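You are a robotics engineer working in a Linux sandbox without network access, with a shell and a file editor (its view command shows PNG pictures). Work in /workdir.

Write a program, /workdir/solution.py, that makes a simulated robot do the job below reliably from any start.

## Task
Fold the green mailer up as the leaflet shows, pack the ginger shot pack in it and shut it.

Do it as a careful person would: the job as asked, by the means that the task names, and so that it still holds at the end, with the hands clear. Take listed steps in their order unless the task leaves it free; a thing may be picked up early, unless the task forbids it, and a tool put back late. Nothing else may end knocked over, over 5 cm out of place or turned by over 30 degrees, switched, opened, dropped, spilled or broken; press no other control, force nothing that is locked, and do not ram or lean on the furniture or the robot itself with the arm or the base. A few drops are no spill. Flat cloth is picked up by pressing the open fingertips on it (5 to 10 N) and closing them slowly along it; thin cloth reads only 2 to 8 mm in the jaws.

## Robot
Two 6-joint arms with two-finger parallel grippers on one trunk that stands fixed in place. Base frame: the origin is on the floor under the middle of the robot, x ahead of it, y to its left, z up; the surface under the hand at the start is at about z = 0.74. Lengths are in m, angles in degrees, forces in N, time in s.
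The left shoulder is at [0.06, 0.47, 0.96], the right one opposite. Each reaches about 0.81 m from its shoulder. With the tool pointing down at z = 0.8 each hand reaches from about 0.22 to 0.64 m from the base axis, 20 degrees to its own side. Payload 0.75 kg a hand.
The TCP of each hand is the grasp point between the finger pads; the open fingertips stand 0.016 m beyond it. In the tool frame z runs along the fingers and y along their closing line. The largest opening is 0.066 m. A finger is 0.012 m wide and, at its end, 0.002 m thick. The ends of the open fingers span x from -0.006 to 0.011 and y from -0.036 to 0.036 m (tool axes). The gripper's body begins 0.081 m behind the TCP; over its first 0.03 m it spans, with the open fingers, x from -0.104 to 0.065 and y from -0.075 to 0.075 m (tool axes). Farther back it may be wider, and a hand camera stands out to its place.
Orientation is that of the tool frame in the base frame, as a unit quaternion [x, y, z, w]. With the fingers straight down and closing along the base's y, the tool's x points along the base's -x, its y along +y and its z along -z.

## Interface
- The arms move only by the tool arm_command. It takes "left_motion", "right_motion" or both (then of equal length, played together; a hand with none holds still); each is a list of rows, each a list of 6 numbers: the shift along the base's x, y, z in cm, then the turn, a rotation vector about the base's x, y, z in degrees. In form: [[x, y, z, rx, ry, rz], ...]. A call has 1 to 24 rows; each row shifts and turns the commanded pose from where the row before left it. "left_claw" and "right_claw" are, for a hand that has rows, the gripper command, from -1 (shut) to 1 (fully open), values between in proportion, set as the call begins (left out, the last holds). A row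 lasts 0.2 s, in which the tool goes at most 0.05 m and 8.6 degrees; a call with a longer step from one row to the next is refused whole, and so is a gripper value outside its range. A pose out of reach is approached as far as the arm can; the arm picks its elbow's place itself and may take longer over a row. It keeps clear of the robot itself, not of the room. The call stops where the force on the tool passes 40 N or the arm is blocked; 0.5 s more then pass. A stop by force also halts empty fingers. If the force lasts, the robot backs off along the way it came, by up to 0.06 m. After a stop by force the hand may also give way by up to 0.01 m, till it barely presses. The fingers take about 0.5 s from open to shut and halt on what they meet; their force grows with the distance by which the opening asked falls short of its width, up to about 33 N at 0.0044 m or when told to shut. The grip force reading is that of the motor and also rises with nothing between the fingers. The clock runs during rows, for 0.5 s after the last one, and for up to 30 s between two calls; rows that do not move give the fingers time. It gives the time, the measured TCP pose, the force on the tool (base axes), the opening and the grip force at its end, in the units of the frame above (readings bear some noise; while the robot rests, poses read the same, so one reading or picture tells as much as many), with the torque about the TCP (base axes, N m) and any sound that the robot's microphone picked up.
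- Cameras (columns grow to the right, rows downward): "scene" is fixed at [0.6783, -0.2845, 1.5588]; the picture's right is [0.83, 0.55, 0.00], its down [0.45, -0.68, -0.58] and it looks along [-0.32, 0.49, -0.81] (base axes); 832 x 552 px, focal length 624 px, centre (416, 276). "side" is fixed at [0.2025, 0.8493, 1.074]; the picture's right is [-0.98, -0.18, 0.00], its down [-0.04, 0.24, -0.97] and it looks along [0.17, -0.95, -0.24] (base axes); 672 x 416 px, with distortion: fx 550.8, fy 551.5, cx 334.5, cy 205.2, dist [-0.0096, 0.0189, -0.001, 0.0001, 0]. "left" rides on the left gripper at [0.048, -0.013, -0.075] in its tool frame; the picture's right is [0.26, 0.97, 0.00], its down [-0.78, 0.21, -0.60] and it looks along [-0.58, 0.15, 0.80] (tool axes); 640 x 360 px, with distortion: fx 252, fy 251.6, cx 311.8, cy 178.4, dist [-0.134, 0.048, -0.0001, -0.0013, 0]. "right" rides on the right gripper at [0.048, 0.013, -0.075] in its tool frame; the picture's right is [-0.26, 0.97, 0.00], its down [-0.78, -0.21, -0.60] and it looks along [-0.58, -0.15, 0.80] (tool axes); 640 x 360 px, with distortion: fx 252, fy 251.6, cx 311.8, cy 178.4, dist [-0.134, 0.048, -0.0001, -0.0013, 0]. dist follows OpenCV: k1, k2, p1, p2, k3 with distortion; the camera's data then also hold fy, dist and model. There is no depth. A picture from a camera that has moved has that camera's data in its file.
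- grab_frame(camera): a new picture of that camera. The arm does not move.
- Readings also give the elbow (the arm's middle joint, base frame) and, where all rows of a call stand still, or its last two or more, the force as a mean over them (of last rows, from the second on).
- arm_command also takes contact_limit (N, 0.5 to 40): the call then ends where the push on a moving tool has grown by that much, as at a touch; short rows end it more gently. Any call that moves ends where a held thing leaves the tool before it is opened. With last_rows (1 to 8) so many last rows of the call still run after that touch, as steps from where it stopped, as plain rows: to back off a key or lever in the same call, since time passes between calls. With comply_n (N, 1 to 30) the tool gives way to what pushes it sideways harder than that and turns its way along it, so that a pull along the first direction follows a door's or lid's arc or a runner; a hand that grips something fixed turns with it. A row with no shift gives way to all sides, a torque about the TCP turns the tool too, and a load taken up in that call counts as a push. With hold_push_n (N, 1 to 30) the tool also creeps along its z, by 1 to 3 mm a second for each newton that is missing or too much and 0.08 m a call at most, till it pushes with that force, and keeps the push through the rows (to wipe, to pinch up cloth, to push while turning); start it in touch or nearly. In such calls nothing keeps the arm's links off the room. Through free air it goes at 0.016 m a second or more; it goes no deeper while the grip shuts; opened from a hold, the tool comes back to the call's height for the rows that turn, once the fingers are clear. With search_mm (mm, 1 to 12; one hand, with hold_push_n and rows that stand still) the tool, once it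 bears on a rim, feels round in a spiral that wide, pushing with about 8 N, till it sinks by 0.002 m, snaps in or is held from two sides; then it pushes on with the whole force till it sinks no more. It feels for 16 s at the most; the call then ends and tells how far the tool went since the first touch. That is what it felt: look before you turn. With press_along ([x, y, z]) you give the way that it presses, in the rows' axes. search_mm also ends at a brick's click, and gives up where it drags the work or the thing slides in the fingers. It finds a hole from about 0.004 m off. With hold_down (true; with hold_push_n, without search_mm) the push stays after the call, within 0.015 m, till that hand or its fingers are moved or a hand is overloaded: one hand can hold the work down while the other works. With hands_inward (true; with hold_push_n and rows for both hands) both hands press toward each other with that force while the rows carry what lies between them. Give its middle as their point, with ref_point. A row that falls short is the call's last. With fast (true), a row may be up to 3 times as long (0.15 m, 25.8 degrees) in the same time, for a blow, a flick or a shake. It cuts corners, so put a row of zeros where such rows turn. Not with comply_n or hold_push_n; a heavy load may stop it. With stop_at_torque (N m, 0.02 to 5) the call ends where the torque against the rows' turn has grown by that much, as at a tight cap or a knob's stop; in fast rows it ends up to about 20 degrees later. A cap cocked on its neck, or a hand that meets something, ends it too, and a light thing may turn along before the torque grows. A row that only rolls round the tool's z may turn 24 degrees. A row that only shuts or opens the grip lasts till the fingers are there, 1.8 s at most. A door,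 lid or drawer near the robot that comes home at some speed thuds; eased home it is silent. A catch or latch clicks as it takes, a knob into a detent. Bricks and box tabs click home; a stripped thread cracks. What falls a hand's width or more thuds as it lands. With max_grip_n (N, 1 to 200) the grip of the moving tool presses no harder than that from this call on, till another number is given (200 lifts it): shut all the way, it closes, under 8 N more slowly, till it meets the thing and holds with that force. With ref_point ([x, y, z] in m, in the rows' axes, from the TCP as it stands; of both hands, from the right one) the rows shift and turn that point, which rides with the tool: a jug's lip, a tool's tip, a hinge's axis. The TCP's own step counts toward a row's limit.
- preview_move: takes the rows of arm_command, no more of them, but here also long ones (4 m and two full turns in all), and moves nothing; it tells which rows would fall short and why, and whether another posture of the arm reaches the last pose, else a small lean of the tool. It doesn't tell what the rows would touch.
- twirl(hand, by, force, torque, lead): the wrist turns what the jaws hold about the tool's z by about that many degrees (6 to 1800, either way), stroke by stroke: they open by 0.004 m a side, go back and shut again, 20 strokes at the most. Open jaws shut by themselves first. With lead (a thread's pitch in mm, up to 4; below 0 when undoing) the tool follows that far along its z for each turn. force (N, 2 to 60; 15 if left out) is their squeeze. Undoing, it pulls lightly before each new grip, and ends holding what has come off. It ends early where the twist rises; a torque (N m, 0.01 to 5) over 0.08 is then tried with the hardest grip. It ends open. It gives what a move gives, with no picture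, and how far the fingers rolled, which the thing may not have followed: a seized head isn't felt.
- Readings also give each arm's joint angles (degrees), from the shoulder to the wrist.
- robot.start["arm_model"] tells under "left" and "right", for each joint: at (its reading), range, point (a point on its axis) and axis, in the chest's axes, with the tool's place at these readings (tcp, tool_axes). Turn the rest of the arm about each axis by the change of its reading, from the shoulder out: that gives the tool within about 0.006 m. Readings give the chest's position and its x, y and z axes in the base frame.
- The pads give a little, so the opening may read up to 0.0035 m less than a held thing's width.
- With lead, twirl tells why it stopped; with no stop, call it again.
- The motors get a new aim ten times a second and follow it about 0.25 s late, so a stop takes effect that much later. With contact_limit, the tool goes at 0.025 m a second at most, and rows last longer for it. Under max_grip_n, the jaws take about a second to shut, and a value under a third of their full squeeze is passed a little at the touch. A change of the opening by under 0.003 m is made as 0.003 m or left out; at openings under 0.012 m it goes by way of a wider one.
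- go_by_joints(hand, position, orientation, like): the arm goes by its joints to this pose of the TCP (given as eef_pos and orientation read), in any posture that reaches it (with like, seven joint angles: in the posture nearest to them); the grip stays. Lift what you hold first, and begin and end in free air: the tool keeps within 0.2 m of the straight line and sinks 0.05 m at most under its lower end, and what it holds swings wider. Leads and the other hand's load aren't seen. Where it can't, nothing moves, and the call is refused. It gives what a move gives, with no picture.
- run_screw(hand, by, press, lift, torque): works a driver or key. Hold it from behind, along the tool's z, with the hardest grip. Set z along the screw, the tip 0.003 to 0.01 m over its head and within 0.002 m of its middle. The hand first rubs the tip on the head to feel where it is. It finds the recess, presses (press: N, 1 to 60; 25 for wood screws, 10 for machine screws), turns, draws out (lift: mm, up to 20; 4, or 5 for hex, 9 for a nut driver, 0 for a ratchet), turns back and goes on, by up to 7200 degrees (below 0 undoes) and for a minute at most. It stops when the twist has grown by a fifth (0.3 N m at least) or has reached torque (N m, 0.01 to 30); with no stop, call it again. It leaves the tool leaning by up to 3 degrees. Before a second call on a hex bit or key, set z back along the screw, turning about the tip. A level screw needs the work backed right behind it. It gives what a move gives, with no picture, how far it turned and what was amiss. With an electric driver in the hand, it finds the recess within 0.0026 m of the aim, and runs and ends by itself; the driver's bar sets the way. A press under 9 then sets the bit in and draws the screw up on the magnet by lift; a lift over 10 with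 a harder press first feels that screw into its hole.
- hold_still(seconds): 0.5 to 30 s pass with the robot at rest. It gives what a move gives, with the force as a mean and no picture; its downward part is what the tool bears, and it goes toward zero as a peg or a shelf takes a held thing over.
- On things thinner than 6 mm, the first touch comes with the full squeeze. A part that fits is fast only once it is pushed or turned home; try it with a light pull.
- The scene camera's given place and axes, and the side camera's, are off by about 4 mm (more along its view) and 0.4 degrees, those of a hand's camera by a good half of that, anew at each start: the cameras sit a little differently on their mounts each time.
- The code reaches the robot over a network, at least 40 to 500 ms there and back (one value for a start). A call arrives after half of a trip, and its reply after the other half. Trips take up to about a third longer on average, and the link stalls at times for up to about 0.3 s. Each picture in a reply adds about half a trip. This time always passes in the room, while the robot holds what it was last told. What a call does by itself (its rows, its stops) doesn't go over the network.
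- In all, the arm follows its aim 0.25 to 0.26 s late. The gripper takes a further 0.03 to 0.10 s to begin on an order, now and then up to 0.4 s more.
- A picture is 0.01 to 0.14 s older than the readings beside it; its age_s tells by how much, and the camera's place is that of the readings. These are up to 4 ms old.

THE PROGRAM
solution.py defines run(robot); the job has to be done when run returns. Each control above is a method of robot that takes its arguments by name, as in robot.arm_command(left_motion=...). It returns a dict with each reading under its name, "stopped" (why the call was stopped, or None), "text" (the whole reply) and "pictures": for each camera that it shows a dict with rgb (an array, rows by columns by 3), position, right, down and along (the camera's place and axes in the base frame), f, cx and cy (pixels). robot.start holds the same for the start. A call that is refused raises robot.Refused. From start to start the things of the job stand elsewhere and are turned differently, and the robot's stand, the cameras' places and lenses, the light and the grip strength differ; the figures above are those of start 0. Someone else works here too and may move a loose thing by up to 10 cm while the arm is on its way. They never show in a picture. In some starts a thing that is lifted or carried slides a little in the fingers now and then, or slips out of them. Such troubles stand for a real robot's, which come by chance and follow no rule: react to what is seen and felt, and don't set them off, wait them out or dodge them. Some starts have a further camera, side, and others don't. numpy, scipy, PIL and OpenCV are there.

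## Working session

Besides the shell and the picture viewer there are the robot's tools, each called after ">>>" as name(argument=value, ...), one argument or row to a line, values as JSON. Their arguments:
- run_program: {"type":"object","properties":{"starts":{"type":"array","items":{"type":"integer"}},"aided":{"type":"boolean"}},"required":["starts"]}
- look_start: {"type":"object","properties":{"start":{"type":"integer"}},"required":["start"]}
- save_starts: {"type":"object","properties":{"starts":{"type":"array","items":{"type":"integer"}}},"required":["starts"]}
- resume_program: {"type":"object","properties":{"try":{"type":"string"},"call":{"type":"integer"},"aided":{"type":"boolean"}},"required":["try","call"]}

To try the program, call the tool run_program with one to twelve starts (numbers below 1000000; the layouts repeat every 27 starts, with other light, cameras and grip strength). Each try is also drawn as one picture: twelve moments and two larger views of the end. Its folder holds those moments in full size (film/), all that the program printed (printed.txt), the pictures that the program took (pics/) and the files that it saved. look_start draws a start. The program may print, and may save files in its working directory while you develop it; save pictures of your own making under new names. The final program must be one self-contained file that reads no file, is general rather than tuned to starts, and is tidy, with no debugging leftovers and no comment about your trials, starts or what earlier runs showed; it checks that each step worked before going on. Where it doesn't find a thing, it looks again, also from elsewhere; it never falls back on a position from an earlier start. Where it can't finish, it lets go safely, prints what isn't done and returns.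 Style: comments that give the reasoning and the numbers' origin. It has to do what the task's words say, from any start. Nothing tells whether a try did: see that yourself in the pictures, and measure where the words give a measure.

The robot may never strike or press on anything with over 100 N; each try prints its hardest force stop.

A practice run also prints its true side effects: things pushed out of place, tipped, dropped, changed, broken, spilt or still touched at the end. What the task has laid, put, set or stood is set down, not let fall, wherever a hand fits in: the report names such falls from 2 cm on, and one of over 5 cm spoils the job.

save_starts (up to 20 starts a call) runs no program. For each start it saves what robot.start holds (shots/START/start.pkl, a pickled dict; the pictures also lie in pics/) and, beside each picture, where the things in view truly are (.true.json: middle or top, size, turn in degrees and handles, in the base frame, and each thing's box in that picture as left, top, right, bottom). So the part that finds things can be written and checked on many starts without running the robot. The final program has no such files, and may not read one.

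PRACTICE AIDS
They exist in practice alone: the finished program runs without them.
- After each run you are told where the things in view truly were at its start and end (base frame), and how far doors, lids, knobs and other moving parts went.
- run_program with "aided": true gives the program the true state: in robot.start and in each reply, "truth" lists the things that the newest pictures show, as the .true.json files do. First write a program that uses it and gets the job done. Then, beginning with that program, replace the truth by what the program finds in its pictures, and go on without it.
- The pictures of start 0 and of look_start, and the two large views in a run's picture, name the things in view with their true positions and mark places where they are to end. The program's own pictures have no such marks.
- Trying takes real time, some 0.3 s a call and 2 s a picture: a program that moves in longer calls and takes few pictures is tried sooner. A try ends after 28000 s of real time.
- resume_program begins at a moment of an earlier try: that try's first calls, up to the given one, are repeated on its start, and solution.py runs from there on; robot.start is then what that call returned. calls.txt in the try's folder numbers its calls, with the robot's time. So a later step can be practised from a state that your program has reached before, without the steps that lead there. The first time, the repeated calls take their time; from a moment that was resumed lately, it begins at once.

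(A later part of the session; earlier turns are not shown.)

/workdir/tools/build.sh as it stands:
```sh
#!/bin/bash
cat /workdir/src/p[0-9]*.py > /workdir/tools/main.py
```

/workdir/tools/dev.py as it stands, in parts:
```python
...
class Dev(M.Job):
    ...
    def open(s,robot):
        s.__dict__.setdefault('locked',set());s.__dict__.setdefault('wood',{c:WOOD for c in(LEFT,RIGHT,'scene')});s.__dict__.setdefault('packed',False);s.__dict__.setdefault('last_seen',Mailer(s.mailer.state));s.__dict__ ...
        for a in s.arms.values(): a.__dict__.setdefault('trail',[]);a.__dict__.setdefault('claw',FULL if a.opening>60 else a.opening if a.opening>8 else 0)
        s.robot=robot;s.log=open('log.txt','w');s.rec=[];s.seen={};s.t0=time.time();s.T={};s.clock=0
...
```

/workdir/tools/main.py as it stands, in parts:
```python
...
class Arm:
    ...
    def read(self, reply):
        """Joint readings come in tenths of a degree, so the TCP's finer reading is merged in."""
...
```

View /workdir/view/a.png

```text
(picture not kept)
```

```bash
cd /workdir; tools/build.sh; cp tools/main.py solution.py; cp tools/main.py tools/final_102.py; rm -rf tools/src_102; cp -r src tools/src_102; awk 'length>120' solution.py; python3 -c "import solution" && echo imports; rm -rf __pycache__; grep -n "open(\|truth\|pickle" solution.py; diff tools/final_099.py solution.py | grep -c '^[<>]'; python3 - <<'E'
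import ast,builtins
src=open('/workdir/solution.py').read();t=ast.parse(src)
defs=[n.name for n in ast.walk(t) if isinstance(n,(ast.FunctionDef,ast.ClassDef))]
used={n.id for n in ast.walk(t) if isinstance(n,ast.Name) and isinstance(n.ctx,ast.Load)}|{n.attr for n in ast.walk(t) if isinstance(n,ast.Attribute)}
stored={n.id for n in ast.walk(t) if isinstance(n,ast.Name) and isinstance(n.ctx,ast.Store)}
imports={(a.asname or a.name).split('.')[0] for n in ast.walk(t) if isinstance(n,(ast.Import,ast.ImportFrom)) for a in n.names}
args={a.arg for n in ast.walk(t) if isinstance(n,ast.arguments) for a in n.args+n.kwonlyargs+[x for x in(n.vararg,n.kwarg) if x]}|{n.name for n in ast.walk(t) if isinstance(n,ast.ExceptHandler)}
print('unused',[d for d in set(defs)|stored|imports if d not in used and not d.startswith('_')])
print('undefined',{n.id for n in ast.walk(t) if isinstance(n,ast.Name)}-set(defs)-stored-imports-args-set(dir(builtins)))
E
```

```text
imports
77
unused ['run']
undefined set()
```

>>> run_program(
  starts=[441,442,443,445,449,451,454,456,457,459,461,465],
)

```text
start 441: the program ran to its end; ended at 1228 s after 662 calls; force stops 0; side effects: none; picture: runs/102_start441/film.png
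truly, at the start (base frame, m): green mailer middle [0.314, 0.214, 0.741], turned -84.0 degrees; ginger shot pack middle [0.448, -0.11, 0.758], turned -9.0 degrees; green mailer inside top [0.318, 0.215, 0.743], turned -84.0 degrees; green mailer right inner wall middle [0.331, 0.049, 0.741], turned to 0.0 degrees (shut 90.0, open 0.0); green mailer right wall top middle [0.329, 0.075, 0.741], turned to 0.0 degrees (shut 90.0, open 0.0); green mailer right outer wall middle [0.326, 0.103, 0.741], turned to -0.0 degrees (shut 90.0, open 0.0); green mailer right back ear middle [0.4, 0.116, 0.741], turned to 0.0 degrees (shut 90.0, open 0.0); green mailer right front ear middle [0.25, 0.1, 0.741], turned to -0.0 degrees (shut 90.0, open 0.0); kale wad middle [0.381, -0.25, 0.764], turned -85.0 degrees; green mailer right lid wing middle [0.476, 0.137, 0.741], turned to 0.0 degrees (shut 90.0, open 0.0); pineapple cube middle [0.31, -0.275, 0.764], turned -111.0 degrees; green mailer left inner wall middle [0.296, 0.38, 0.741], turned to 0.0 degrees (shut 90.0, open 0.0); green mailer left back ear middle [0.377, 0.329, 0.741], turned to 0.0 degrees (shut 90.0, open 0.0); green mailer left wall top middle [0.299, 0.354, 0.741], turned to 0.0 degrees (shut 90.0, open 0.0); green mailer left lid wing middle [0.456, 0.324, 0.741], turned to 0.0 degrees (shut 90.0, open 0.0); green mailer left outer wall middle [0.302, 0.326, 0.741], turned to -0.0 degrees (shut 90.0, open 0.0)
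truly, at the end (base frame, m): green mailer middle [0.36, 0.005, 0.741], turned -97.0 degrees; ginger shot pack middle [0.365, 0.008, 0.761], turned 83.0 degrees; green mailer inside top [0.364, 0.004, 0.743], turned -97.0 degrees; kale wad middle [0.381, -0.25, 0.764], turned -85.0 degrees; pineapple cube middle [0.31, -0.275, 0.764], turned -111.0 degrees; green mailer left wall top middle [0.37, 0.089, 0.79], turned to 86.1 degrees (shut 90.0, open 0.0); green mailer right wall top middle [0.35, -0.08, 0.79], turned to 84.6 degrees (shut 90.0, open 0.0); kale wad middle [0.377, -0.307, 0.764], turned -98.0 degrees; green mailer left front ear middle [0.34, 0.093, 0.764], turned to 89.4 degrees (shut 90.0, open 0.0); green mailer left outer wall middle [0.371, 0.093, 0.766], turned to 89.4 degrees (shut 90.0, open 0.0); green mailer right outer wall middle [0.349, -0.083, 0.766], turned to 89.4 degrees (shut 90.0, open 0.0); green mailer right back ear middle [0.379, -0.083, 0.763], turned to 89.5 degrees (shut 90.0, open 0.0); green mailer left inner wall middle [0.37, 0.086, 0.766], turned to 93.1 degrees (shut 90.0, open 0.0); green mailer right inner wall middle [0.35, -0.076, 0.767], turned to 94.6 degrees (shut 90.0, open 0.0); green mailer left lid wing middle [0.369, 0.078, 0.77], turned to 101.5 degrees (shut 90.0, open 0.0); green mailer right lid wing middle [0.351, -0.068, 0.77], turned to 103.4 degrees (shut 90.0, open 0.0)
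truly, parts that move: green mailer right inner wall turns from 90 (shut) to 0 (open) degrees: 0 at the start, 0 to 109 on the way, 94.6 at the end; green mailer right wall top turns from 90 (shut) to 0 (open) degrees: 0 at the start, -0.2 to 98.8 on the way, 84.6 at the end; green mailer right outer wall turns from 90 (shut) to 0 (open) degrees: -0 at the start, -0 to 90.7 on the way, 89.4 at the end; green mailer right back ear turns from 90 (shut) to 0 (open) degrees: 0 at the start, -17 to 151.8 on the way, 89.5 at the end; green mailer right front ear turns from 90 (shut) to 0 (open) degrees: -0 at the start, -8.8 to 147.8 on the way, 89.4 at the end; green mailer right lid wing turns from 90 (shut) to 0 (open) degrees: 0 at the start, 0 to 172 on the way, 103.4 at the end; green mailer left inner wall turns from 90 (shut) to 0 (open) degrees: 0 at the start, 0 to 109 on the way, 93.1 at the end; green mailer left back ear turns from 90 (shut) to 0 (open) degrees: 0 at the start, -17 to 146.5 on the way, 89.5 at the end
The mailer is folded, packed and shut.

start 442: the program ran to its end; ended at 1228 s after 680 calls; force stops 0; side effects: none; picture: runs/102_start442/film.png
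truly, at the start (base frame, m): green mailer middle [0.326, 0.103, 0.741], turned -68.0 degrees; ginger shot pack middle [0.427, -0.116, 0.758], turned 15.0 degrees; green mailer inside top [0.33, 0.104, 0.743], turned -68.0 degrees; green mailer left back ear middle [0.357, 0.23, 0.741], turned to 0.0 degrees (shut 90.0, open 0.0); green mailer back wall middle [0.398, 0.131, 0.741], turned to -0.0 degrees (shut 90.0, open 0.0); green mailer left lid wing middle [0.434, 0.246, 0.741], turned to 0.0 degrees (shut 90.0, open 0.0); green mailer left outer wall middle [0.285, 0.207, 0.741], turned to -0.0 degrees (shut 90.0, open 0.0); green mailer left wall top middle [0.275, 0.233, 0.741], turned to 0.0 degrees (shut 90.0, open 0.0); green mailer lid middle [0.467, 0.158, 0.741], turned to -0.0 degrees (shut 90.0, open 0.0); green mailer left inner wall middle [0.265, 0.258, 0.741], turned to 0.0 degrees (shut 90.0, open 0.0); green mailer left front ear middle [0.217, 0.175, 0.741], turned to -0.0 degrees (shut 90.0, open 0.0); green mailer tuck flap middle [0.533, 0.184, 0.741], turned to 0.0 degrees (shut 90.0, open 0.0); green mailer front wall middle [0.255, 0.075, 0.741], turned to 0.0 degrees (shut 90.0, open 0.0); green mailer right back ear middle [0.436, 0.03, 0.741], turned to 0.0 degrees (shut 90.0, open 0.0); green mailer right lid wing middle [0.503, 0.071, 0.741], turned to 0.0 degrees (shut 90.0, open 0.0); green mailer right front ear middle [0.296, -0.025, 0.741], turned to -0.0 degrees (shut 90.0, open 0.0)
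truly, at the end (base frame, m): green mailer middle [0.353, 0.004, 0.741], turned -95.0 degrees; ginger shot pack middle [0.352, 0.003, 0.761], turned 86.0 degrees; green mailer inside top [0.357, 0.004, 0.743], turned -95.0 degrees; green mailer left wall top middle [0.36, 0.089, 0.789], turned to 89.2 degrees (shut 90.0, open 0.0); green mailer right wall top middle [0.345, -0.081, 0.789], turned to 93.4 degrees (shut 90.0, open 0.0); kale wad middle [0.381, -0.3, 0.764], turned -85.0 degrees; green mailer left outer wall middle [0.36, 0.092, 0.766], turned to 89.4 degrees (shut 90.0, open 0.0); green mailer left front ear middle [0.33, 0.092, 0.764], turned to 89.4 degrees (shut 90.0, open 0.0); green mailer right outer wall middle [0.345, -0.084, 0.766], turned to 89.4 degrees (shut 90.0, open 0.0); green mailer left inner wall middle [0.36, 0.085, 0.766], turned to 89.9 degrees (shut 90.0, open 0.0); pineapple cube middle [0.31, -0.325, 0.764], turned -111.0 degrees; green mailer right back ear middle [0.374, -0.083, 0.763], turned to 89.5 degrees (shut 90.0, open 0.0); green mailer left lid wing middle [0.359, 0.077, 0.77], turned to 101.9 degrees (shut 90.0, open 0.0); green mailer right inner wall middle [0.346, -0.077, 0.765], turned to 85.7 degrees (shut 90.0, open 0.0); green mailer right front ear middle [0.315, -0.078, 0.764], turned to 89.4 degrees (shut 90.0, open 0.0); green mailer right lid wing middle [0.346, -0.069, 0.77], turned to 102.4 degrees (shut 90.0, open 0.0)
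truly, parts that move: green mailer left back ear turns from 90 (shut) to 0 (open) degrees: 0 at the start, -28.6 to 150.3 on the way, 89.5 at the end; green mailer back wall turns from 90 (shut) to 0 (open) degrees: -0 at the start, -0 to 148.4 on the way, 91.5 at the end; green mailer left lid wing turns from 90 (shut) to 0 (open) degrees: 0 at the start, 0 to 172 on the way, 101.9 at the end; green mailer left outer wall turns from 90 (shut) to 0 (open) degrees: -0 at the start, -1.4 to 90.6 on the way, 89.4 at the end; green mailer left wall top turns from 90 (shut) to 0 (open) degrees: 0 at the start, 0 to 99.2 on the way, 89.2 at the end; green mailer lid turns from 90 (shut) to 0 (open) degrees: -0 at the start, -1.9 to 91.1 on the way, 91.1 at the end; green mailer left inner wall turns from 90 (shut) to 0 (open) degrees: 0 at the start, 0 to 107.7 on the way, 89.9 at the end; green mailer left front ear turns from 90 (shut) to 0 (open) degrees: -0 at the start, -6.8 to 143 on the way, 89.4 at the end
While locking the right side wall: the tabs of the right side wall have not clicked home.
The mailer is folded, packed and shut.

start 443: the program ran to its end; ended at 1085 s after 622 calls; force stops 0; side effects: none; picture: runs/102_start443/film.png
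truly, at the start (base frame, m): green mailer middle [0.383, 0.127, 0.741], turned -67.0 degrees; ginger shot pack middle [0.661, -0.173, 0.758], turned 0.0 degrees; green mailer inside top [0.387, 0.128, 0.743], turned -67.0 degrees; drying rest middle [0.415, -0.79, 0.747], turned -90.0 degrees; small mixer base middle [0.375, -0.675, 0.758], turned -90.0 degrees; green mailer front wall middle [0.313, 0.097, 0.741], turned to 0.0 degrees (shut 90.0, open 0.0); travel blender motor middle [0.535, -0.54, 0.791], turned -90.0 degrees; green mailer left front ear middle [0.272, 0.196, 0.741], turned to -0.0 degrees (shut 90.0, open 0.0); green mailer left outer wall middle [0.339, 0.23, 0.741], turned to -0.0 degrees (shut 90.0, open 0.0); green mailer left wall top middle [0.328, 0.255, 0.741], turned to 0.0 degrees (shut 90.0, open 0.0); green mailer left inner wall middle [0.317, 0.28, 0.741], turned to 0.0 degrees (shut 90.0, open 0.0); green mailer back wall middle [0.454, 0.157, 0.741], turned to -0.0 degrees (shut 90.0, open 0.0); green mailer left back ear middle [0.41, 0.255, 0.741], turned to 0.0 degrees (shut 90.0, open 0.0); green mailer right front ear middle [0.357, -0.002, 0.741], turned to -0.0 degrees (shut 90.0, open 0.0); green mailer right outer wall middle [0.428, 0.023, 0.741], turned to 0.0 degrees (shut 90.0, open 0.0); green mailer right wall top middle [0.438, -0.002, 0.741], turned to 0.0 degrees (shut 90.0, open 0.0)
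truly, at the end (base frame, m): green mailer middle [0.363, 0.008, 0.741], turned -96.0 degrees; ginger shot pack middle [0.364, 0.006, 0.761], turned 82.0 degrees; green mailer inside top [0.367, 0.007, 0.743], turned -96.0 degrees; pineapple cube middle [0.41, -0.275, 0.764], turned -111.0 degrees; green mailer left wall top middle [0.371, 0.093, 0.789], turned to 89.8 degrees (shut 90.0, open 0.0); green mailer right wall top middle [0.354, -0.077, 0.789], turned to 94.1 degrees (shut 90.0, open 0.0); green mailer left outer wall middle [0.372, 0.096, 0.766], turned to 89.4 degrees (shut 90.0, open 0.0); green mailer left front ear middle [0.341, 0.096, 0.764], turned to 89.4 degrees (shut 90.0, open 0.0); green mailer right outer wall middle [0.354, -0.08, 0.766], turned to 89.4 degrees (shut 90.0, open 0.0); green mailer left inner wall middle [0.371, 0.089, 0.766], turned to 89.3 degrees (shut 90.0, open 0.0); green mailer left lid wing middle [0.37, 0.081, 0.77], turned to 101.6 degrees (shut 90.0, open 0.0); green mailer right back ear middle [0.383, -0.08, 0.763], turned to 89.5 degrees (shut 90.0, open 0.0); green mailer right inner wall middle [0.355, -0.073, 0.765], turned to 85.0 degrees (shut 90.0, open 0.0); green mailer left back ear middle [0.4, 0.09, 0.763], turned to 89.5 degrees (shut 90.0, open 0.0); green mailer right front ear middle [0.324, -0.074, 0.764], turned to 89.4 degrees (shut 90.0, open 0.0); green mailer right lid wing middle [0.355, -0.065, 0.77], turned to 103.4 degrees (shut 90.0, open 0.0)
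truly, parts that move: green mailer front wall turns from 90 (shut) to 0 (open) degrees: 0 at the start, 0 to 138.7 on the way, 89 at the end; green mailer left front ear turns from 90 (shut) to 0 (open) degrees: -0 at the start, -8.8 to 146.6 on the way, 89.4 at the end; green mailer left outer wall turns from 90 (shut) to 0 (open) degrees: -0 at the start, -0 to 90.6 on the way, 89.4 at the end; green mailer left wall top turns from 90 (shut) to 0 (open) degrees: 0 at the start, 0 to 99.6 on the way, 89.8 at the end; green mailer left inner wall turns from 90 (shut) to 0 (open) degrees: 0 at the start, 0 to 103.1 on the way, 89.3 at the end; green mailer back wall turns from 90 (shut) to 0 (open) degrees: -0 at the start, -0 to 143 on the way, 91.5 at the end; green mailer left back ear turns from 90 (shut) to 0 (open) degrees: 0 at the start, -14.6 to 144.5 on the way, 89.5 at the end; green mailer right front ear turns from 90 (shut) to 0 (open) degrees: -0 at the start, -8.8 to 147.2 on the way, 89.4 at the end
The mailer is folded, packed and shut.

start 445: the program ran to its end; ended at 1181 s after 638 calls; force stops 0; side effects: none; picture: runs/102_start445/film.png
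truly, at the start (base frame, m): green mailer middle [0.339, 0.064, 0.741], turned -102.0 degrees; ginger shot pack middle [0.549, -0.167, 0.758], turned -60.0 degrees; green mailer inside top [0.343, 0.063, 0.743], turned -102.0 degrees; kale wad middle [0.431, -0.3, 0.764], turned -85.0 degrees; green mailer right inner wall middle [0.303, -0.099, 0.741], turned to 0.0 degrees (shut 90.0, open 0.0); green mailer right back ear middle [0.39, -0.057, 0.741], turned to 0.0 degrees (shut 90.0, open 0.0); green mailer right wall top middle [0.309, -0.073, 0.741], turned to 0.0 degrees (shut 90.0, open 0.0); pineapple cube middle [0.36, -0.325, 0.764], turned -111.0 degrees; green mailer right lid wing middle [0.468, -0.061, 0.741], turned to 0.0 degrees (shut 90.0, open 0.0); green mailer right outer wall middle [0.315, -0.046, 0.741], turned to 0.0 degrees (shut 90.0, open 0.0); kale wad middle [0.427, -0.357, 0.764], turned -98.0 degrees; pineapple cube middle [0.355, -0.385, 0.764], turned -97.0 degrees; green mailer right front ear middle [0.243, -0.025, 0.741], turned to -0.0 degrees (shut 90.0, open 0.0); green mailer back wall middle [0.414, 0.047, 0.741], turned to -0.0 degrees (shut 90.0, open 0.0); small chopping board middle [0.395, -0.385, 0.746], turned -90.0 degrees; green mailer lid middle [0.487, 0.031, 0.741], turned to -0.0 degrees (shut 90.0, open 0.0)
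truly, at the end (base frame, m): green mailer middle [0.357, -0.005, 0.741], turned -101.0 degrees; ginger shot pack middle [0.358, -0.006, 0.761], turned -97.0 degrees; green mailer inside top [0.361, -0.006, 0.743], turned -101.0 degrees; green mailer right wall top middle [0.341, -0.089, 0.789], turned to 91.5 degrees (shut 90.0, open 0.0); green mailer left wall top middle [0.373, 0.078, 0.789], turned to 89.5 degrees (shut 90.0, open 0.0); pineapple cube middle [0.36, -0.325, 0.764], turned -111.0 degrees; green mailer left front ear middle [0.343, 0.084, 0.764], turned to 89.4 degrees (shut 90.0, open 0.0); green mailer right outer wall middle [0.34, -0.092, 0.766], turned to 89.4 degrees (shut 90.0, open 0.0); green mailer left outer wall middle [0.373, 0.082, 0.766], turned to 89.4 degrees (shut 90.0, open 0.0); green mailer right back ear middle [0.37, -0.094, 0.763], turned to 89.5 degrees (shut 90.0, open 0.0); kale wad middle [0.431, -0.3, 0.764], turned -85.0 degrees; green mailer right inner wall middle [0.341, -0.085, 0.766], turned to 87.6 degrees (shut 90.0, open 0.0); green mailer left inner wall middle [0.372, 0.075, 0.766], turned to 89.7 degrees (shut 90.0, open 0.0); green mailer right lid wing middle [0.343, -0.077, 0.77], turned to 103.1 degrees (shut 90.0, open 0.0); green mailer left lid wing middle [0.37, 0.067, 0.77], turned to 101.5 degrees (shut 90.0, open 0.0); green mailer right front ear middle [0.311, -0.083, 0.764], turned to 89.4 degrees (shut 90.0, open 0.0)
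truly, parts that move: green mailer right inner wall turns from 90 (shut) to 0 (open) degrees: 0 at the start, 0 to 99.8 on the way, 87.6 at the end; green mailer right back ear turns from 90 (shut) to 0 (open) degrees: 0 at the start, -20 to 148.6 on the way, 89.5 at the end; green mailer right wall top turns from 90 (shut) to 0 (open) degrees: 0 at the start, -0.2 to 99.1 on the way, 91.5 at the end; green mailer right lid wing turns from 90 (shut) to 0 (open) degrees: 0 at the start, 0 to 172 on the way, 103.1 at the end; green mailer right outer wall turns from 90 (shut) to 0 (open) degrees: 0 at the start, 0 to 90.7 on the way, 89.4 at the end; green mailer right front ear turns from 90 (shut) to 0 (open) degrees: -0 at the start, -11.4 to 148.7 on the way, 89.4 at the end; green mailer back wall turns from 90 (shut) to 0 (open) degrees: -0 at the start, -0 to 145 on the way, 91.4 at the end; green mailer lid turns from 90 (shut) to 0 (open) degrees: -0 at the start, -1.9 to 91.2 on the way, 91.2 at the end
The mailer is folded, packed and shut.

start 449: the program ran to its end; ended at 1149 s after 631 calls; force stops 0; side effects: none; picture: runs/102_start449/film.png
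truly, at the start (base frame, m): green mailer middle [0.297, 0.07, 0.741], turned -89.0 degrees; ginger shot pack middle [0.436, -0.109, 0.758], turned 72.0 degrees; green mailer inside top [0.301, 0.07, 0.743], turned -89.0 degrees; green mailer right inner wall middle [0.301, -0.097, 0.741], turned to 0.0 degrees (shut 90.0, open 0.0); kale wad middle [0.381, -0.25, 0.764], turned -85.0 degrees; green mailer right wall top middle [0.3, -0.07, 0.741], turned to 0.0 degrees (shut 90.0, open 0.0); pineapple cube middle [0.31, -0.275, 0.764], turned -111.0 degrees; green mailer right outer wall middle [0.3, -0.043, 0.741], turned to -0.0 degrees (shut 90.0, open 0.0); green mailer right back ear middle [0.375, -0.036, 0.741], turned to 0.0 degrees (shut 90.0, open 0.0); kale wad middle [0.377, -0.307, 0.764], turned -98.0 degrees; green mailer right front ear middle [0.224, -0.039, 0.741], turned to -0.0 degrees (shut 90.0, open 0.0); green mailer left outer wall middle [0.295, 0.182, 0.741], turned to -0.0 degrees (shut 90.0, open 0.0); pineapple cube middle [0.305, -0.335, 0.764], turned -97.0 degrees; green mailer left back ear middle [0.37, 0.179, 0.741], turned to 0.0 degrees (shut 90.0, open 0.0); green mailer left wall top middle [0.295, 0.21, 0.741], turned to 0.0 degrees (shut 90.0, open 0.0); green mailer right lid wing middle [0.452, -0.021, 0.741], turned to 0.0 degrees (shut 90.0, open 0.0)
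truly, at the end (base frame, m): green mailer middle [0.359, -0.009, 0.741], turned -97.0 degrees; ginger shot pack middle [0.364, -0.011, 0.761], turned 82.0 degrees; green mailer inside top [0.363, -0.01, 0.743], turned -97.0 degrees; kale wad middle [0.381, -0.25, 0.764], turned -85.0 degrees; pineapple cube middle [0.31, -0.275, 0.764], turned -111.0 degrees; kale wad middle [0.377, -0.307, 0.764], turned -98.0 degrees; green mailer right wall top middle [0.348, -0.094, 0.789], turned to 93.6 degrees (shut 90.0, open 0.0); green mailer left wall top middle [0.369, 0.075, 0.789], turned to 90.2 degrees (shut 90.0, open 0.0); green mailer right outer wall middle [0.348, -0.097, 0.766], turned to 89.4 degrees (shut 90.0, open 0.0); green mailer left front ear middle [0.339, 0.079, 0.764], turned to 89.4 degrees (shut 90.0, open 0.0); green mailer left outer wall middle [0.37, 0.078, 0.766], turned to 89.4 degrees (shut 90.0, open 0.0); pineapple cube middle [0.305, -0.335, 0.764], turned -97.0 degrees; green mailer right back ear middle [0.378, -0.098, 0.764], turned to 89.5 degrees (shut 90.0, open 0.0); green mailer right inner wall middle [0.349, -0.09, 0.765], turned to 85.5 degrees (shut 90.0, open 0.0); green mailer left inner wall middle [0.369, 0.071, 0.766], turned to 89.0 degrees (shut 90.0, open 0.0); green mailer right lid wing middle [0.35, -0.082, 0.77], turned to 103.4 degrees (shut 90.0, open 0.0)
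truly, parts that move: green mailer right inner wall turns from 90 (shut) to 0 (open) degrees: 0 at the start, 0 to 100.7 on the way, 85.5 at the end; green mailer right wall top turns from 90 (shut) to 0 (open) degrees: 0 at the start, -0.1 to 98.6 on the way, 93.6 at the end; green mailer right outer wall turns from 90 (shut) to 0 (open) degrees: -0 at the start, -0 to 90.6 on the way, 89.4 at the end; green mailer right back ear turns from 90 (shut) to 0 (open) degrees: 0 at the start, -12.6 to 150 on the way, 89.5 at the end; green mailer right front ear turns from 90 (shut) to 0 (open) degrees: -0 at the start, -8.8 to 149.8 on the way, 89.4 at the end; green mailer left outer wall turns from 90 (shut) to 0 (open) degrees: -0 at the start, -0 to 90.6 on the way, 89.4 at the end; green mailer left back ear turns from 90 (shut) to 0 (open) degrees: 0 at the start, -12.6 to 146.1 on the way, 89.5 at the end; green mailer left wall top turns from 90 (shut) to 0 (open) degrees: 0 at the start, 0 to 99.7 on the way, 90.2 at the end
The mailer is folded, packed and shut.

start 451: the program ran to its end; ended at 1184 s after 636 calls; force stops 0; side effects: none; picture: runs/102_start451/film.png
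truly, at the start (base frame, m): green mailer middle [0.396, 0.204, 0.741], turned -75.0 degrees; ginger shot pack middle [0.509, -0.064, 0.758], turned 122.0 degrees; green mailer inside top [0.4, 0.205, 0.743], turned -75.0 degrees; small mixer base middle [0.375, -0.625, 0.758], turned -90.0 degrees; drying rest middle [0.415, -0.74, 0.747], turned -90.0 degrees; green mailer left front ear middle [0.295, 0.287, 0.741], turned to -0.0 degrees (shut 90.0, open 0.0); green mailer left wall top middle [0.359, 0.338, 0.741], turned to 0.0 degrees (shut 90.0, open 0.0); green mailer left outer wall middle [0.366, 0.312, 0.741], turned to -0.0 degrees (shut 90.0, open 0.0); travel blender motor middle [0.535, -0.49, 0.791], turned -90.0 degrees; green mailer left inner wall middle [0.352, 0.364, 0.741], turned to 0.0 degrees (shut 90.0, open 0.0); green mailer left back ear middle [0.44, 0.327, 0.741], turned to 0.0 degrees (shut 90.0, open 0.0); green mailer front wall middle [0.323, 0.183, 0.741], turned to 0.0 degrees (shut 90.0, open 0.0); green mailer back wall middle [0.47, 0.224, 0.741], turned to -0.0 degrees (shut 90.0, open 0.0); green mailer left lid wing middle [0.518, 0.335, 0.741], turned to 0.0 degrees (shut 90.0, open 0.0); ginger nub middle [0.481, -0.37, 0.763], turned -82.0 degrees; pineapple cube middle [0.413, -0.347, 0.764], turned -95.0 degrees
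truly, at the end (base frame, m): green mailer middle [0.354, 0.002, 0.741], turned -96.0 degrees; ginger shot pack middle [0.356, 0.001, 0.761], turned 83.0 degrees; green mailer inside top [0.358, 0.001, 0.743], turned -96.0 degrees; pineapple cube middle [0.41, -0.225, 0.764], turned -111.0 degrees; green mailer left wall top middle [0.363, 0.087, 0.789], turned to 89.3 degrees (shut 90.0, open 0.0); pineapple cube middle [0.405, -0.285, 0.764], turned -97.0 degrees; green mailer right wall top middle [0.344, -0.083, 0.789], turned to 92.6 degrees (shut 90.0, open 0.0); green mailer left front ear middle [0.333, 0.09, 0.764], turned to 89.4 degrees (shut 90.0, open 0.0); green mailer left outer wall middle [0.363, 0.09, 0.766], turned to 89.4 degrees (shut 90.0, open 0.0); green mailer right outer wall middle [0.344, -0.086, 0.766], turned to 89.4 degrees (shut 90.0, open 0.0); green mailer left inner wall middle [0.362, 0.083, 0.766], turned to 89.9 degrees (shut 90.0, open 0.0); green mailer right back ear middle [0.374, -0.086, 0.763], turned to 89.5 degrees (shut 90.0, open 0.0); green mailer right inner wall middle [0.345, -0.079, 0.766], turned to 86.5 degrees (shut 90.0, open 0.0); green mailer left lid wing middle [0.361, 0.075, 0.77], turned to 101.5 degrees (shut 90.0, open 0.0); green mailer right front ear middle [0.314, -0.079, 0.764], turned to 89.4 degrees (shut 90.0, open 0.0); green mailer right lid wing middle [0.346, -0.071, 0.77], turned to 103.4 degrees (shut 90.0, open 0.0)
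truly, parts that move: green mailer left front ear turns from 90 (shut) to 0 (open) degrees: -0 at the start, -9.7 to 143 on the way, 89.4 at the end; green mailer left wall top turns from 90 (shut) to 0 (open) degrees: 0 at the start, 0 to 99.4 on the way, 89.3 at the end; green mailer left outer wall turns from 90 (shut) to 0 (open) degrees: -0 at the start, -0 to 90.6 on the way, 89.4 at the end; green mailer left inner wall turns from 90 (shut) to 0 (open) degrees: 0 at the start, 0 to 100 on the way, 89.9 at the end; green mailer left back ear turns from 90 (shut) to 0 (open) degrees: 0 at the start, -12.4 to 148.3 on the way, 89.4 at the end; green mailer front wall turns from 90 (shut) to 0 (open) degrees: 0 at the start, 0 to 139.2 on the way, 89.1 at the end; green mailer back wall turns from 90 (shut) to 0 (open) degrees: -0 at the start, -0 to 142 on the way, 91.5 at the end; green mailer left lid wing turns from 90 (shut) to 0 (open) degrees: 0 at the start, 0 to 172 on the way, 101.5 at the end
The mailer is folded, packed and shut.

start 454: the program ran to its end; ended at 1267 s after 725 calls; force stops 0; side effects: none; picture: runs/102_start454/film.png
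truly, at the start (base frame, m): green mailer middle [0.4, 0.157, 0.741], turned -63.0 degrees; ginger shot pack middle [0.391, -0.134, 0.758], turned -171.0 degrees; green mailer inside top [0.404, 0.158, 0.743], turned -63.0 degrees; green mailer left back ear middle [0.419, 0.286, 0.741], turned to 0.0 degrees (shut 90.0, open 0.0); green mailer left lid wing middle [0.494, 0.309, 0.741], turned to 0.0 degrees (shut 90.0, open 0.0); green mailer left wall top middle [0.337, 0.282, 0.741], turned to 0.0 degrees (shut 90.0, open 0.0); green mailer left outer wall middle [0.35, 0.257, 0.741], turned to -0.0 degrees (shut 90.0, open 0.0); green mailer left inner wall middle [0.325, 0.306, 0.741], turned to 0.0 degrees (shut 90.0, open 0.0); green mailer back wall middle [0.469, 0.191, 0.741], turned to -0.0 degrees (shut 90.0, open 0.0); green mailer lid middle [0.535, 0.225, 0.741], turned to -0.0 degrees (shut 90.0, open 0.0); green mailer left front ear middle [0.285, 0.219, 0.741], turned to -0.0 degrees (shut 90.0, open 0.0); green mailer tuck flap middle [0.599, 0.256, 0.741], turned to 0.0 degrees (shut 90.0, open 0.0); green mailer front wall middle [0.332, 0.122, 0.741], turned to 0.0 degrees (shut 90.0, open 0.0); green mailer right front ear middle [0.381, 0.027, 0.741], turned to -0.0 degrees (shut 90.0, open 0.0); green mailer right lid wing middle [0.579, 0.141, 0.741], turned to 0.0 degrees (shut 90.0, open 0.0); green mailer right back ear middle [0.515, 0.094, 0.741], turned to 0.0 degrees (shut 90.0, open 0.0)
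truly, at the end (base frame, m): green mailer middle [0.362, 0.001, 0.741], turned -98.0 degrees; ginger shot pack middle [0.362, 0.003, 0.761], turned -98.0 degrees; green mailer inside top [0.366, 0.001, 0.743], turned -98.0 degrees; pineapple cube middle [0.36, -0.275, 0.764], turned -111.0 degrees; kale wad middle [0.431, -0.25, 0.764], turned -85.0 degrees; green mailer right wall top middle [0.35, -0.083, 0.789], turned to 94.1 degrees (shut 90.0, open 0.0); green mailer left wall top middle [0.373, 0.086, 0.789], turned to 92.2 degrees (shut 90.0, open 0.0); green mailer left front ear middle [0.343, 0.09, 0.764], turned to 89.4 degrees (shut 90.0, open 0.0); green mailer right outer wall middle [0.35, -0.087, 0.766], turned to 89.4 degrees (shut 90.0, open 0.0); green mailer left outer wall middle [0.374, 0.089, 0.766], turned to 89.4 degrees (shut 90.0, open 0.0); green mailer right back ear middle [0.379, -0.087, 0.764], turned to 89.5 degrees (shut 90.0, open 0.0); green mailer right inner wall middle [0.351, -0.08, 0.765], turned to 85.0 degrees (shut 90.0, open 0.0); green mailer left inner wall middle [0.373, 0.082, 0.766], turned to 86.9 degrees (shut 90.0, open 0.0); green mailer right lid wing middle [0.352, -0.071, 0.77], turned to 103.3 degrees (shut 90.0, open 0.0); green mailer right front ear middle [0.32, -0.079, 0.764], turned to 89.4 degrees (shut 90.0, open 0.0); green mailer left lid wing middle [0.372, 0.074, 0.77], turned to 101.4 degrees (shut 90.0, open 0.0)
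truly, parts that move: green mailer left back ear turns from 90 (shut) to 0 (open) degrees: 0 at the start, -13.2 to 149.4 on the way, 89.5 at the end; green mailer left lid wing turns from 90 (shut) to 0 (open) degrees: 0 at the start, 0 to 172 on the way, 101.4 at the end; green mailer left wall top turns from 90 (shut) to 0 (open) degrees: 0 at the start, 0 to 98.5 on the way, 92.2 at the end; green mailer left outer wall turns from 90 (shut) to 0 (open) degrees: -0 at the start, -0 to 90.6 on the way, 89.4 at the end; green mailer left inner wall turns from 90 (shut) to 0 (open) degrees: 0 at the start, 0 to 99.7 on the way, 86.9 at the end; green mailer back wall turns from 90 (shut) to 0 (open) degrees: -0 at the start, -0 to 142.3 on the way, 91.4 at the end; green mailer lid turns from 90 (shut) to 0 (open) degrees: -0 at the start, -1.5 to 91.2 on the way, 91.2 at the end; green mailer left front ear turns from 90 (shut) to 0 (open) degrees: -0 at the start, -9.3 to 141.9 on the way, 89.4 at the end
The mailer is folded, packed and shut.

start 456: the program ran to its end; ended at 1375 s after 791 calls; force stops 0; side effects: none; picture: runs/102_start456/film.png
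truly, at the start (base frame, m): green mailer middle [0.367, 0.115, 0.741], turned -74.0 degrees; ginger shot pack middle [0.508, -0.115, 0.758], turned 46.0 degrees; green mailer inside top [0.371, 0.116, 0.743], turned -74.0 degrees; green mailer left wall top middle [0.33, 0.25, 0.741], turned to 0.0 degrees (shut 90.0, open 0.0); green mailer left back ear middle [0.411, 0.239, 0.741], turned to 0.0 degrees (shut 90.0, open 0.0); green mailer left inner wall middle [0.322, 0.276, 0.741], turned to 0.0 degrees (shut 90.0, open 0.0); green mailer left outer wall middle [0.337, 0.223, 0.741], turned to -0.0 degrees (shut 90.0, open 0.0); green mailer right front ear middle [0.323, -0.009, 0.741], turned to -0.0 degrees (shut 90.0, open 0.0); green mailer right inner wall middle [0.412, -0.046, 0.741], turned to 0.0 degrees (shut 90.0, open 0.0); green mailer right wall top middle [0.405, -0.02, 0.741], turned to 0.0 degrees (shut 90.0, open 0.0); green mailer right outer wall middle [0.397, 0.007, 0.741], turned to 0.0 degrees (shut 90.0, open 0.0); green mailer left lid wing middle [0.489, 0.247, 0.741], turned to 0.0 degrees (shut 90.0, open 0.0); green mailer left front ear middle [0.266, 0.198, 0.741], turned to -0.0 degrees (shut 90.0, open 0.0); green mailer back wall middle [0.441, 0.136, 0.741], turned to -0.0 degrees (shut 90.0, open 0.0); green mailer right back ear middle [0.468, 0.032, 0.741], turned to 0.0 degrees (shut 90.0, open 0.0); green mailer lid middle [0.513, 0.156, 0.741], turned to -0.0 degrees (shut 90.0, open 0.0)
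truly, at the end (base frame, m): green mailer middle [0.372, 0.001, 0.741], turned -106.0 degrees; ginger shot pack middle [0.382, -0.007, 0.761], turned 74.0 degrees; green mailer inside top [0.376, 0.0, 0.743], turned -106.0 degrees; green mailer right lid wing middle [0.36, -0.072, 0.822], turned to 103.4 degrees (shut 90.0, open 0.0); pineapple cube middle [0.41, -0.275, 0.764], turned -111.0 degrees; green mailer right wall top middle [0.349, -0.081, 0.789], turned to 94.2 degrees (shut 90.0, open 0.0); green mailer left lid wing middle [0.399, 0.069, 0.822], turned to 101.9 degrees (shut 90.0, open 0.0); green mailer left wall top middle [0.395, 0.083, 0.789], turned to 93.7 degrees (shut 90.0, open 0.0); green mailer right back ear middle [0.377, -0.089, 0.764], turned to 89.4 degrees (shut 90.0, open 0.0); green mailer right outer wall middle [0.348, -0.084, 0.766], turned to 89.4 degrees (shut 90.0, open 0.0); green mailer left front ear middle [0.366, 0.091, 0.764], turned to 89.4 degrees (shut 90.0, open 0.0); green mailer right inner wall middle [0.35, -0.078, 0.765], turned to 84.9 degrees (shut 90.0, open 0.0); kale wad middle [0.481, -0.25, 0.764], turned -85.0 degrees; green mailer left outer wall middle [0.396, 0.086, 0.766], turned to 89.4 degrees (shut 90.0, open 0.0); green mailer left inner wall middle [0.394, 0.079, 0.765], turned to 85.4 degrees (shut 90.0, open 0.0); green mailer right front ear middle [0.32, -0.073, 0.764], turned to 89.4 degrees (shut 90.0, open 0.0)
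truly, parts that move: green mailer left wall top turns from 90 (shut) to 0 (open) degrees: 0 at the start, 0 to 99.7 on the way, 93.7 at the end; green mailer left back ear turns from 90 (shut) to 0 (open) degrees: 0 at the start, -21.1 to 146.5 on the way, 89.4 at the end; green mailer left inner wall turns from 90 (shut) to 0 (open) degrees: 0 at the start, 0 to 100.2 on the way, 85.4 at the end; green mailer left outer wall turns from 90 (shut) to 0 (open) degrees: -0 at the start, -0 to 90.6 on the way, 89.4 at the end; green mailer right front ear turns from 90 (shut) to 0 (open) degrees: -0 at the start, -14 to 149.4 on the way, 89.4 at the end; green mailer right inner wall turns from 90 (shut) to 0 (open) degrees: 0 at the start, 0 to 100 on the way, 84.9 at the end; green mailer right wall top turns from 90 (shut) to 0 (open) degrees: 0 at the start, -0.2 to 99.1 on the way, 94.2 at the end; green mailer right outer wall turns from 90 (shut) to 0 (open) degrees: 0 at the start, 0 to 90.5 on the way, 89.4 at the end
While shutting the lid: the left hand has not got to where it was sent.
While shutting the lid: the left hand has not got to where it was sent.
While shutting the lid: the left hand has not got to where it was sent.
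While shutting the lid: the left hand has not got to where it was sent.
Stopped: shutting the lid did not succeed. Not done: shutting the lid, pressing the lid home.

start 457: the program ran to its end; ended at 1367 s after 637 calls; force stops 0; side effects: none; picture: runs/102_start457/film.png
truly, at the start (base frame, m): green mailer middle [0.284, 0.126, 0.741], turned -80.0 degrees; ginger shot pack middle [0.513, -0.018, 0.758], turned 21.0 degrees; green mailer inside top [0.288, 0.127, 0.743], turned -80.0 degrees; green mailer left lid wing middle [0.417, 0.247, 0.741], turned to 0.0 degrees (shut 90.0, open 0.0); green mailer left back ear middle [0.339, 0.246, 0.741], turned to 0.0 degrees (shut 90.0, open 0.0); green mailer left inner wall middle [0.254, 0.29, 0.741], turned to 0.0 degrees (shut 90.0, open 0.0); green mailer left wall top middle [0.259, 0.264, 0.741], turned to 0.0 degrees (shut 90.0, open 0.0); green mailer right inner wall middle [0.314, -0.037, 0.741], turned to 0.0 degrees (shut 90.0, open 0.0); green mailer right wall top middle [0.309, -0.011, 0.741], turned to 0.0 degrees (shut 90.0, open 0.0); green mailer left outer wall middle [0.264, 0.237, 0.741], turned to -0.0 degrees (shut 90.0, open 0.0); green mailer lid middle [0.433, 0.154, 0.741], turned to -0.0 degrees (shut 90.0, open 0.0); green mailer right outer wall middle [0.304, 0.016, 0.741], turned to 0.0 degrees (shut 90.0, open 0.0); green mailer tuck flap middle [0.503, 0.166, 0.741], turned to 0.0 degrees (shut 90.0, open 0.0); green mailer right back ear middle [0.377, 0.034, 0.741], turned to 0.0 degrees (shut 90.0, open 0.0); green mailer back wall middle [0.36, 0.14, 0.741], turned to -0.0 degrees (shut 90.0, open 0.0); green mailer right front ear middle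 [0.23, 0.007, 0.741], turned to -0.0 degrees (shut 90.0, open 0.0)
truly, at the end (base frame, m): green mailer middle [0.354, 0.006, 0.741], turned -94.0 degrees; ginger shot pack middle [0.359, 0.003, 0.761], turned 84.0 degrees; green mailer inside top [0.358, 0.006, 0.743], turned -94.0 degrees; pineapple cube middle [0.36, -0.225, 0.764], turned -111.0 degrees; pineapple cube middle [0.355, -0.285, 0.764], turned -97.0 degrees; kale wad middle [0.431, -0.2, 0.764], turned -85.0 degrees; kale wad middle [0.427, -0.257, 0.764], turned -98.0 degrees; green mailer left wall top middle [0.36, 0.091, 0.789], turned to 94.3 degrees (shut 90.0, open 0.0); green mailer right wall top middle [0.347, -0.079, 0.789], turned to 94.0 degrees (shut 90.0, open 0.0); small chopping board middle [0.395, -0.285, 0.746], turned -90.0 degrees; green mailer left outer wall middle [0.36, 0.095, 0.766], turned to 89.4 degrees (shut 90.0, open 0.0); green mailer right outer wall middle [0.347, -0.082, 0.766], turned to 89.4 degrees (shut 90.0, open 0.0); green mailer left front ear middle [0.33, 0.094, 0.764], turned to 89.4 degrees (shut 90.0, open 0.0); green mailer right back ear middle [0.377, -0.081, 0.764], turned to 89.5 degrees (shut 90.0, open 0.0); green mailer left inner wall middle [0.36, 0.088, 0.765], turned to 84.8 degrees (shut 90.0, open 0.0); green mailer right inner wall middle [0.348, -0.075, 0.765], turned to 85.1 degrees (shut 90.0, open 0.0)
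truly, parts that move: green mailer left lid wing turns from 90 (shut) to 0 (open) degrees: 0 at the start, 0 to 172 on the way, 102.2 at the end; green mailer left back ear turns from 90 (shut) to 0 (open) degrees: 0 at the start, -21.5 to 147.5 on the way, 89.5 at the end; green mailer left inner wall turns from 90 (shut) to 0 (open) degrees: 0 at the start, 0 to 98.4 on the way, 84.8 at the end; green mailer left wall top turns from 90 (shut) to 0 (open) degrees: 0 at the start, 0 to 99.9 on the way, 94.3 at the end; green mailer right inner wall turns from 90 (shut) to 0 (open) degrees: 0 at the start, 0 to 99.3 on the way, 85.1 at the end; green mailer right wall top turns from 90 (shut) to 0 (open) degrees: 0 at the start, -0.2 to 99 on the way, 94 at the end; green mailer left outer wall turns from 90 (shut) to 0 (open) degrees: -0 at the start, -0 to 90.6 on the way, 89.4 at the end; green mailer lid turns from 90 (shut) to 0 (open) degrees: -0 at the start, -1.6 to 91.3 on the way, 91.3 at the end
The mailer is folded, packed and shut.

start 459: the program ran to its end; ended at 1555 s after 722 calls; force stops 0; side effects: none; picture: runs/102_start459/film.png
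truly, at the start (base frame, m): green mailer middle [0.283, 0.094, 0.741], turned -70.0 degrees; ginger shot pack middle [0.393, -0.127, 0.758], turned 5.0 degrees; green mailer inside top [0.287, 0.096, 0.743], turned -70.0 degrees; green mailer left lid wing middle [0.393, 0.236, 0.741], turned to 0.0 degrees (shut 90.0, open 0.0); green mailer left back ear middle [0.316, 0.221, 0.741], turned to 0.0 degrees (shut 90.0, open 0.0); green mailer lid middle [0.425, 0.147, 0.741], turned to -0.0 degrees (shut 90.0, open 0.0); green mailer left wall top middle [0.234, 0.226, 0.741], turned to 0.0 degrees (shut 90.0, open 0.0); green mailer left outer wall middle [0.244, 0.2, 0.741], turned to -0.0 degrees (shut 90.0, open 0.0); green mailer left inner wall middle [0.225, 0.251, 0.741], turned to 0.0 degrees (shut 90.0, open 0.0); green mailer back wall middle [0.355, 0.121, 0.741], turned to -0.0 degrees (shut 90.0, open 0.0); green mailer tuck flap middle [0.492, 0.172, 0.741], turned to 0.0 degrees (shut 90.0, open 0.0); green mailer right front ear middle [0.25, -0.032, 0.741], turned to -0.0 degrees (shut 90.0, open 0.0); green mailer right wall top middle [0.332, -0.037, 0.741], turned to 0.0 degrees (shut 90.0, open 0.0); green mailer right outer wall middle [0.322, -0.011, 0.741], turned to 0.0 degrees (shut 90.0, open 0.0); green mailer right inner wall middle [0.341, -0.062, 0.741], turned to 0.0 degrees (shut 90.0, open 0.0); green mailer right back ear middle [0.391, 0.02, 0.741], turned to 0.0 degrees (shut 90.0, open 0.0)
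truly, at the end (base frame, m): green mailer middle [0.356, -0.005, 0.741], turned -97.0 degrees; ginger shot pack middle [0.359, -0.006, 0.761], turned 83.0 degrees; green mailer inside top [0.36, -0.006, 0.743], turned -97.0 degrees; kale wad middle [0.381, -0.25, 0.764], turned -85.0 degrees; pineapple cube middle [0.31, -0.275, 0.764], turned -111.0 degrees; green mailer right wall top middle [0.346, -0.09, 0.789], turned to 94.4 degrees (shut 90.0, open 0.0); green mailer left wall top middle [0.367, 0.079, 0.789], turned to 90.3 degrees (shut 90.0, open 0.0); kale wad middle [0.377, -0.307, 0.764], turned -98.0 degrees; green mailer right outer wall middle [0.345, -0.093, 0.766], turned to 89.4 degrees (shut 90.0, open 0.0); green mailer right back ear middle [0.375, -0.093, 0.764], turned to 89.5 degrees (shut 90.0, open 0.0); green mailer left outer wall middle [0.367, 0.083, 0.766], turned to 89.4 degrees (shut 90.0, open 0.0); green mailer left front ear middle [0.337, 0.083, 0.764], turned to 89.4 degrees (shut 90.0, open 0.0); green mailer right inner wall middle [0.346, -0.086, 0.765], turned to 84.8 degrees (shut 90.0, open 0.0); green mailer right lid wing middle [0.347, -0.078, 0.77], turned to 103.4 degrees (shut 90.0, open 0.0); green mailer right front ear middle [0.316, -0.086, 0.764], turned to 89.4 degrees (shut 90.0, open 0.0); green mailer left inner wall middle [0.367, 0.075, 0.766], turned to 88.9 degrees (shut 90.0, open 0.0)
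truly, parts that move: green mailer left lid wing turns from 90 (shut) to 0 (open) degrees: 0 at the start, 0 to 172 on the way, 102.2 at the end; green mailer left back ear turns from 90 (shut) to 0 (open) degrees: 0 at the start, -20.5 to 146.3 on the way, 89.5 at the end; green mailer lid turns from 90 (shut) to 0 (open) degrees: -0 at the start, -1.9 to 91.2 on the way, 91.2 at the end; green mailer left wall top turns from 90 (shut) to 0 (open) degrees: 0 at the start, 0 to 99.8 on the way, 90.3 at the end; green mailer left outer wall turns from 90 (shut) to 0 (open) degrees: -0 at the start, -0 to 90.6 on the way, 89.4 at the end; green mailer left inner wall turns from 90 (shut) to 0 (open) degrees: 0 at the start, 0 to 107.8 on the way, 88.9 at the end; green mailer back wall turns from 90 (shut) to 0 (open) degrees: -0 at the start, -0 to 145.1 on the way, 91.4 at the end; green mailer tuck flap turns from 90 (shut) to 0 (open) degrees: 0 at the start, -0.1 to 118.6 on the way, 88.2 at the end
The mailer is folded, packed and shut.

start 461: the program ran to its end; ended at 1254 s after 637 calls; force stops 0; side effects: none; picture: runs/102_start461/film.png
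truly, at the start (base frame, m): green mailer middle [0.34, 0.206, 0.741], turned -69.0 degrees; ginger shot pack middle [0.368, -0.099, 0.758], turned -158.0 degrees; green mailer inside top [0.344, 0.208, 0.743], turned -69.0 degrees; green mailer right front ear middle [0.307, 0.079, 0.741], turned to -0.0 degrees (shut 90.0, open 0.0); green mailer right inner wall middle [0.399, 0.05, 0.741], turned to 0.0 degrees (shut 90.0, open 0.0); green mailer right wall top middle [0.389, 0.075, 0.741], turned to 0.0 degrees (shut 90.0, open 0.0); green mailer right outer wall middle [0.38, 0.101, 0.741], turned to 0.0 degrees (shut 90.0, open 0.0); green mailer left inner wall middle [0.281, 0.362, 0.741], turned to 0.0 degrees (shut 90.0, open 0.0); green mailer left back ear middle [0.372, 0.333, 0.741], turned to 0.0 degrees (shut 90.0, open 0.0); green mailer left wall top middle [0.291, 0.337, 0.741], turned to 0.0 degrees (shut 90.0, open 0.0); green mailer left outer wall middle [0.3, 0.312, 0.741], turned to -0.0 degrees (shut 90.0, open 0.0); green mailer front wall middle [0.269, 0.179, 0.741], turned to 0.0 degrees (shut 90.0, open 0.0); green mailer left lid wing middle [0.45, 0.348, 0.741], turned to 0.0 degrees (shut 90.0, open 0.0); kale wad middle [0.381, -0.2, 0.764], turned -85.0 degrees; pineapple cube middle [0.31, -0.225, 0.764], turned -111.0 degrees; green mailer right back ear middle [0.448, 0.132, 0.741], turned to 0.0 degrees (shut 90.0, open 0.0)
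truly, at the end (base frame, m): green mailer middle [0.354, 0.007, 0.741], turned -94.0 degrees; ginger shot pack middle [0.357, 0.005, 0.761], turned -95.0 degrees; green mailer inside top [0.358, 0.006, 0.743], turned -94.0 degrees; kale wad middle [0.381, -0.2, 0.764], turned -85.0 degrees; pineapple cube middle [0.31, -0.225, 0.764], turned -111.0 degrees; kale wad middle [0.377, -0.257, 0.764], turned -98.0 degrees; pineapple cube middle [0.305, -0.285, 0.764], turned -97.0 degrees; green mailer left wall top middle [0.36, 0.092, 0.789], turned to 91.9 degrees (shut 90.0, open 0.0); green mailer right wall top middle [0.347, -0.078, 0.789], turned to 93.6 degrees (shut 90.0, open 0.0); small chopping board middle [0.345, -0.285, 0.746], turned -90.0 degrees; kale wad middle [0.385, -0.315, 0.764], turned -110.0 degrees; green mailer left outer wall middle [0.36, 0.095, 0.766], turned to 89.4 degrees (shut 90.0, open 0.0); green mailer right outer wall middle [0.347, -0.082, 0.766], turned to 89.4 degrees (shut 90.0, open 0.0); green mailer left front ear middle [0.33, 0.094, 0.764], turned to 89.4 degrees (shut 90.0, open 0.0); green mailer left inner wall middle [0.36, 0.088, 0.766], turned to 87.3 degrees (shut 90.0, open 0.0); green mailer right back ear middle [0.376, -0.08, 0.764], turned to 89.5 degrees (shut 90.0, open 0.0)
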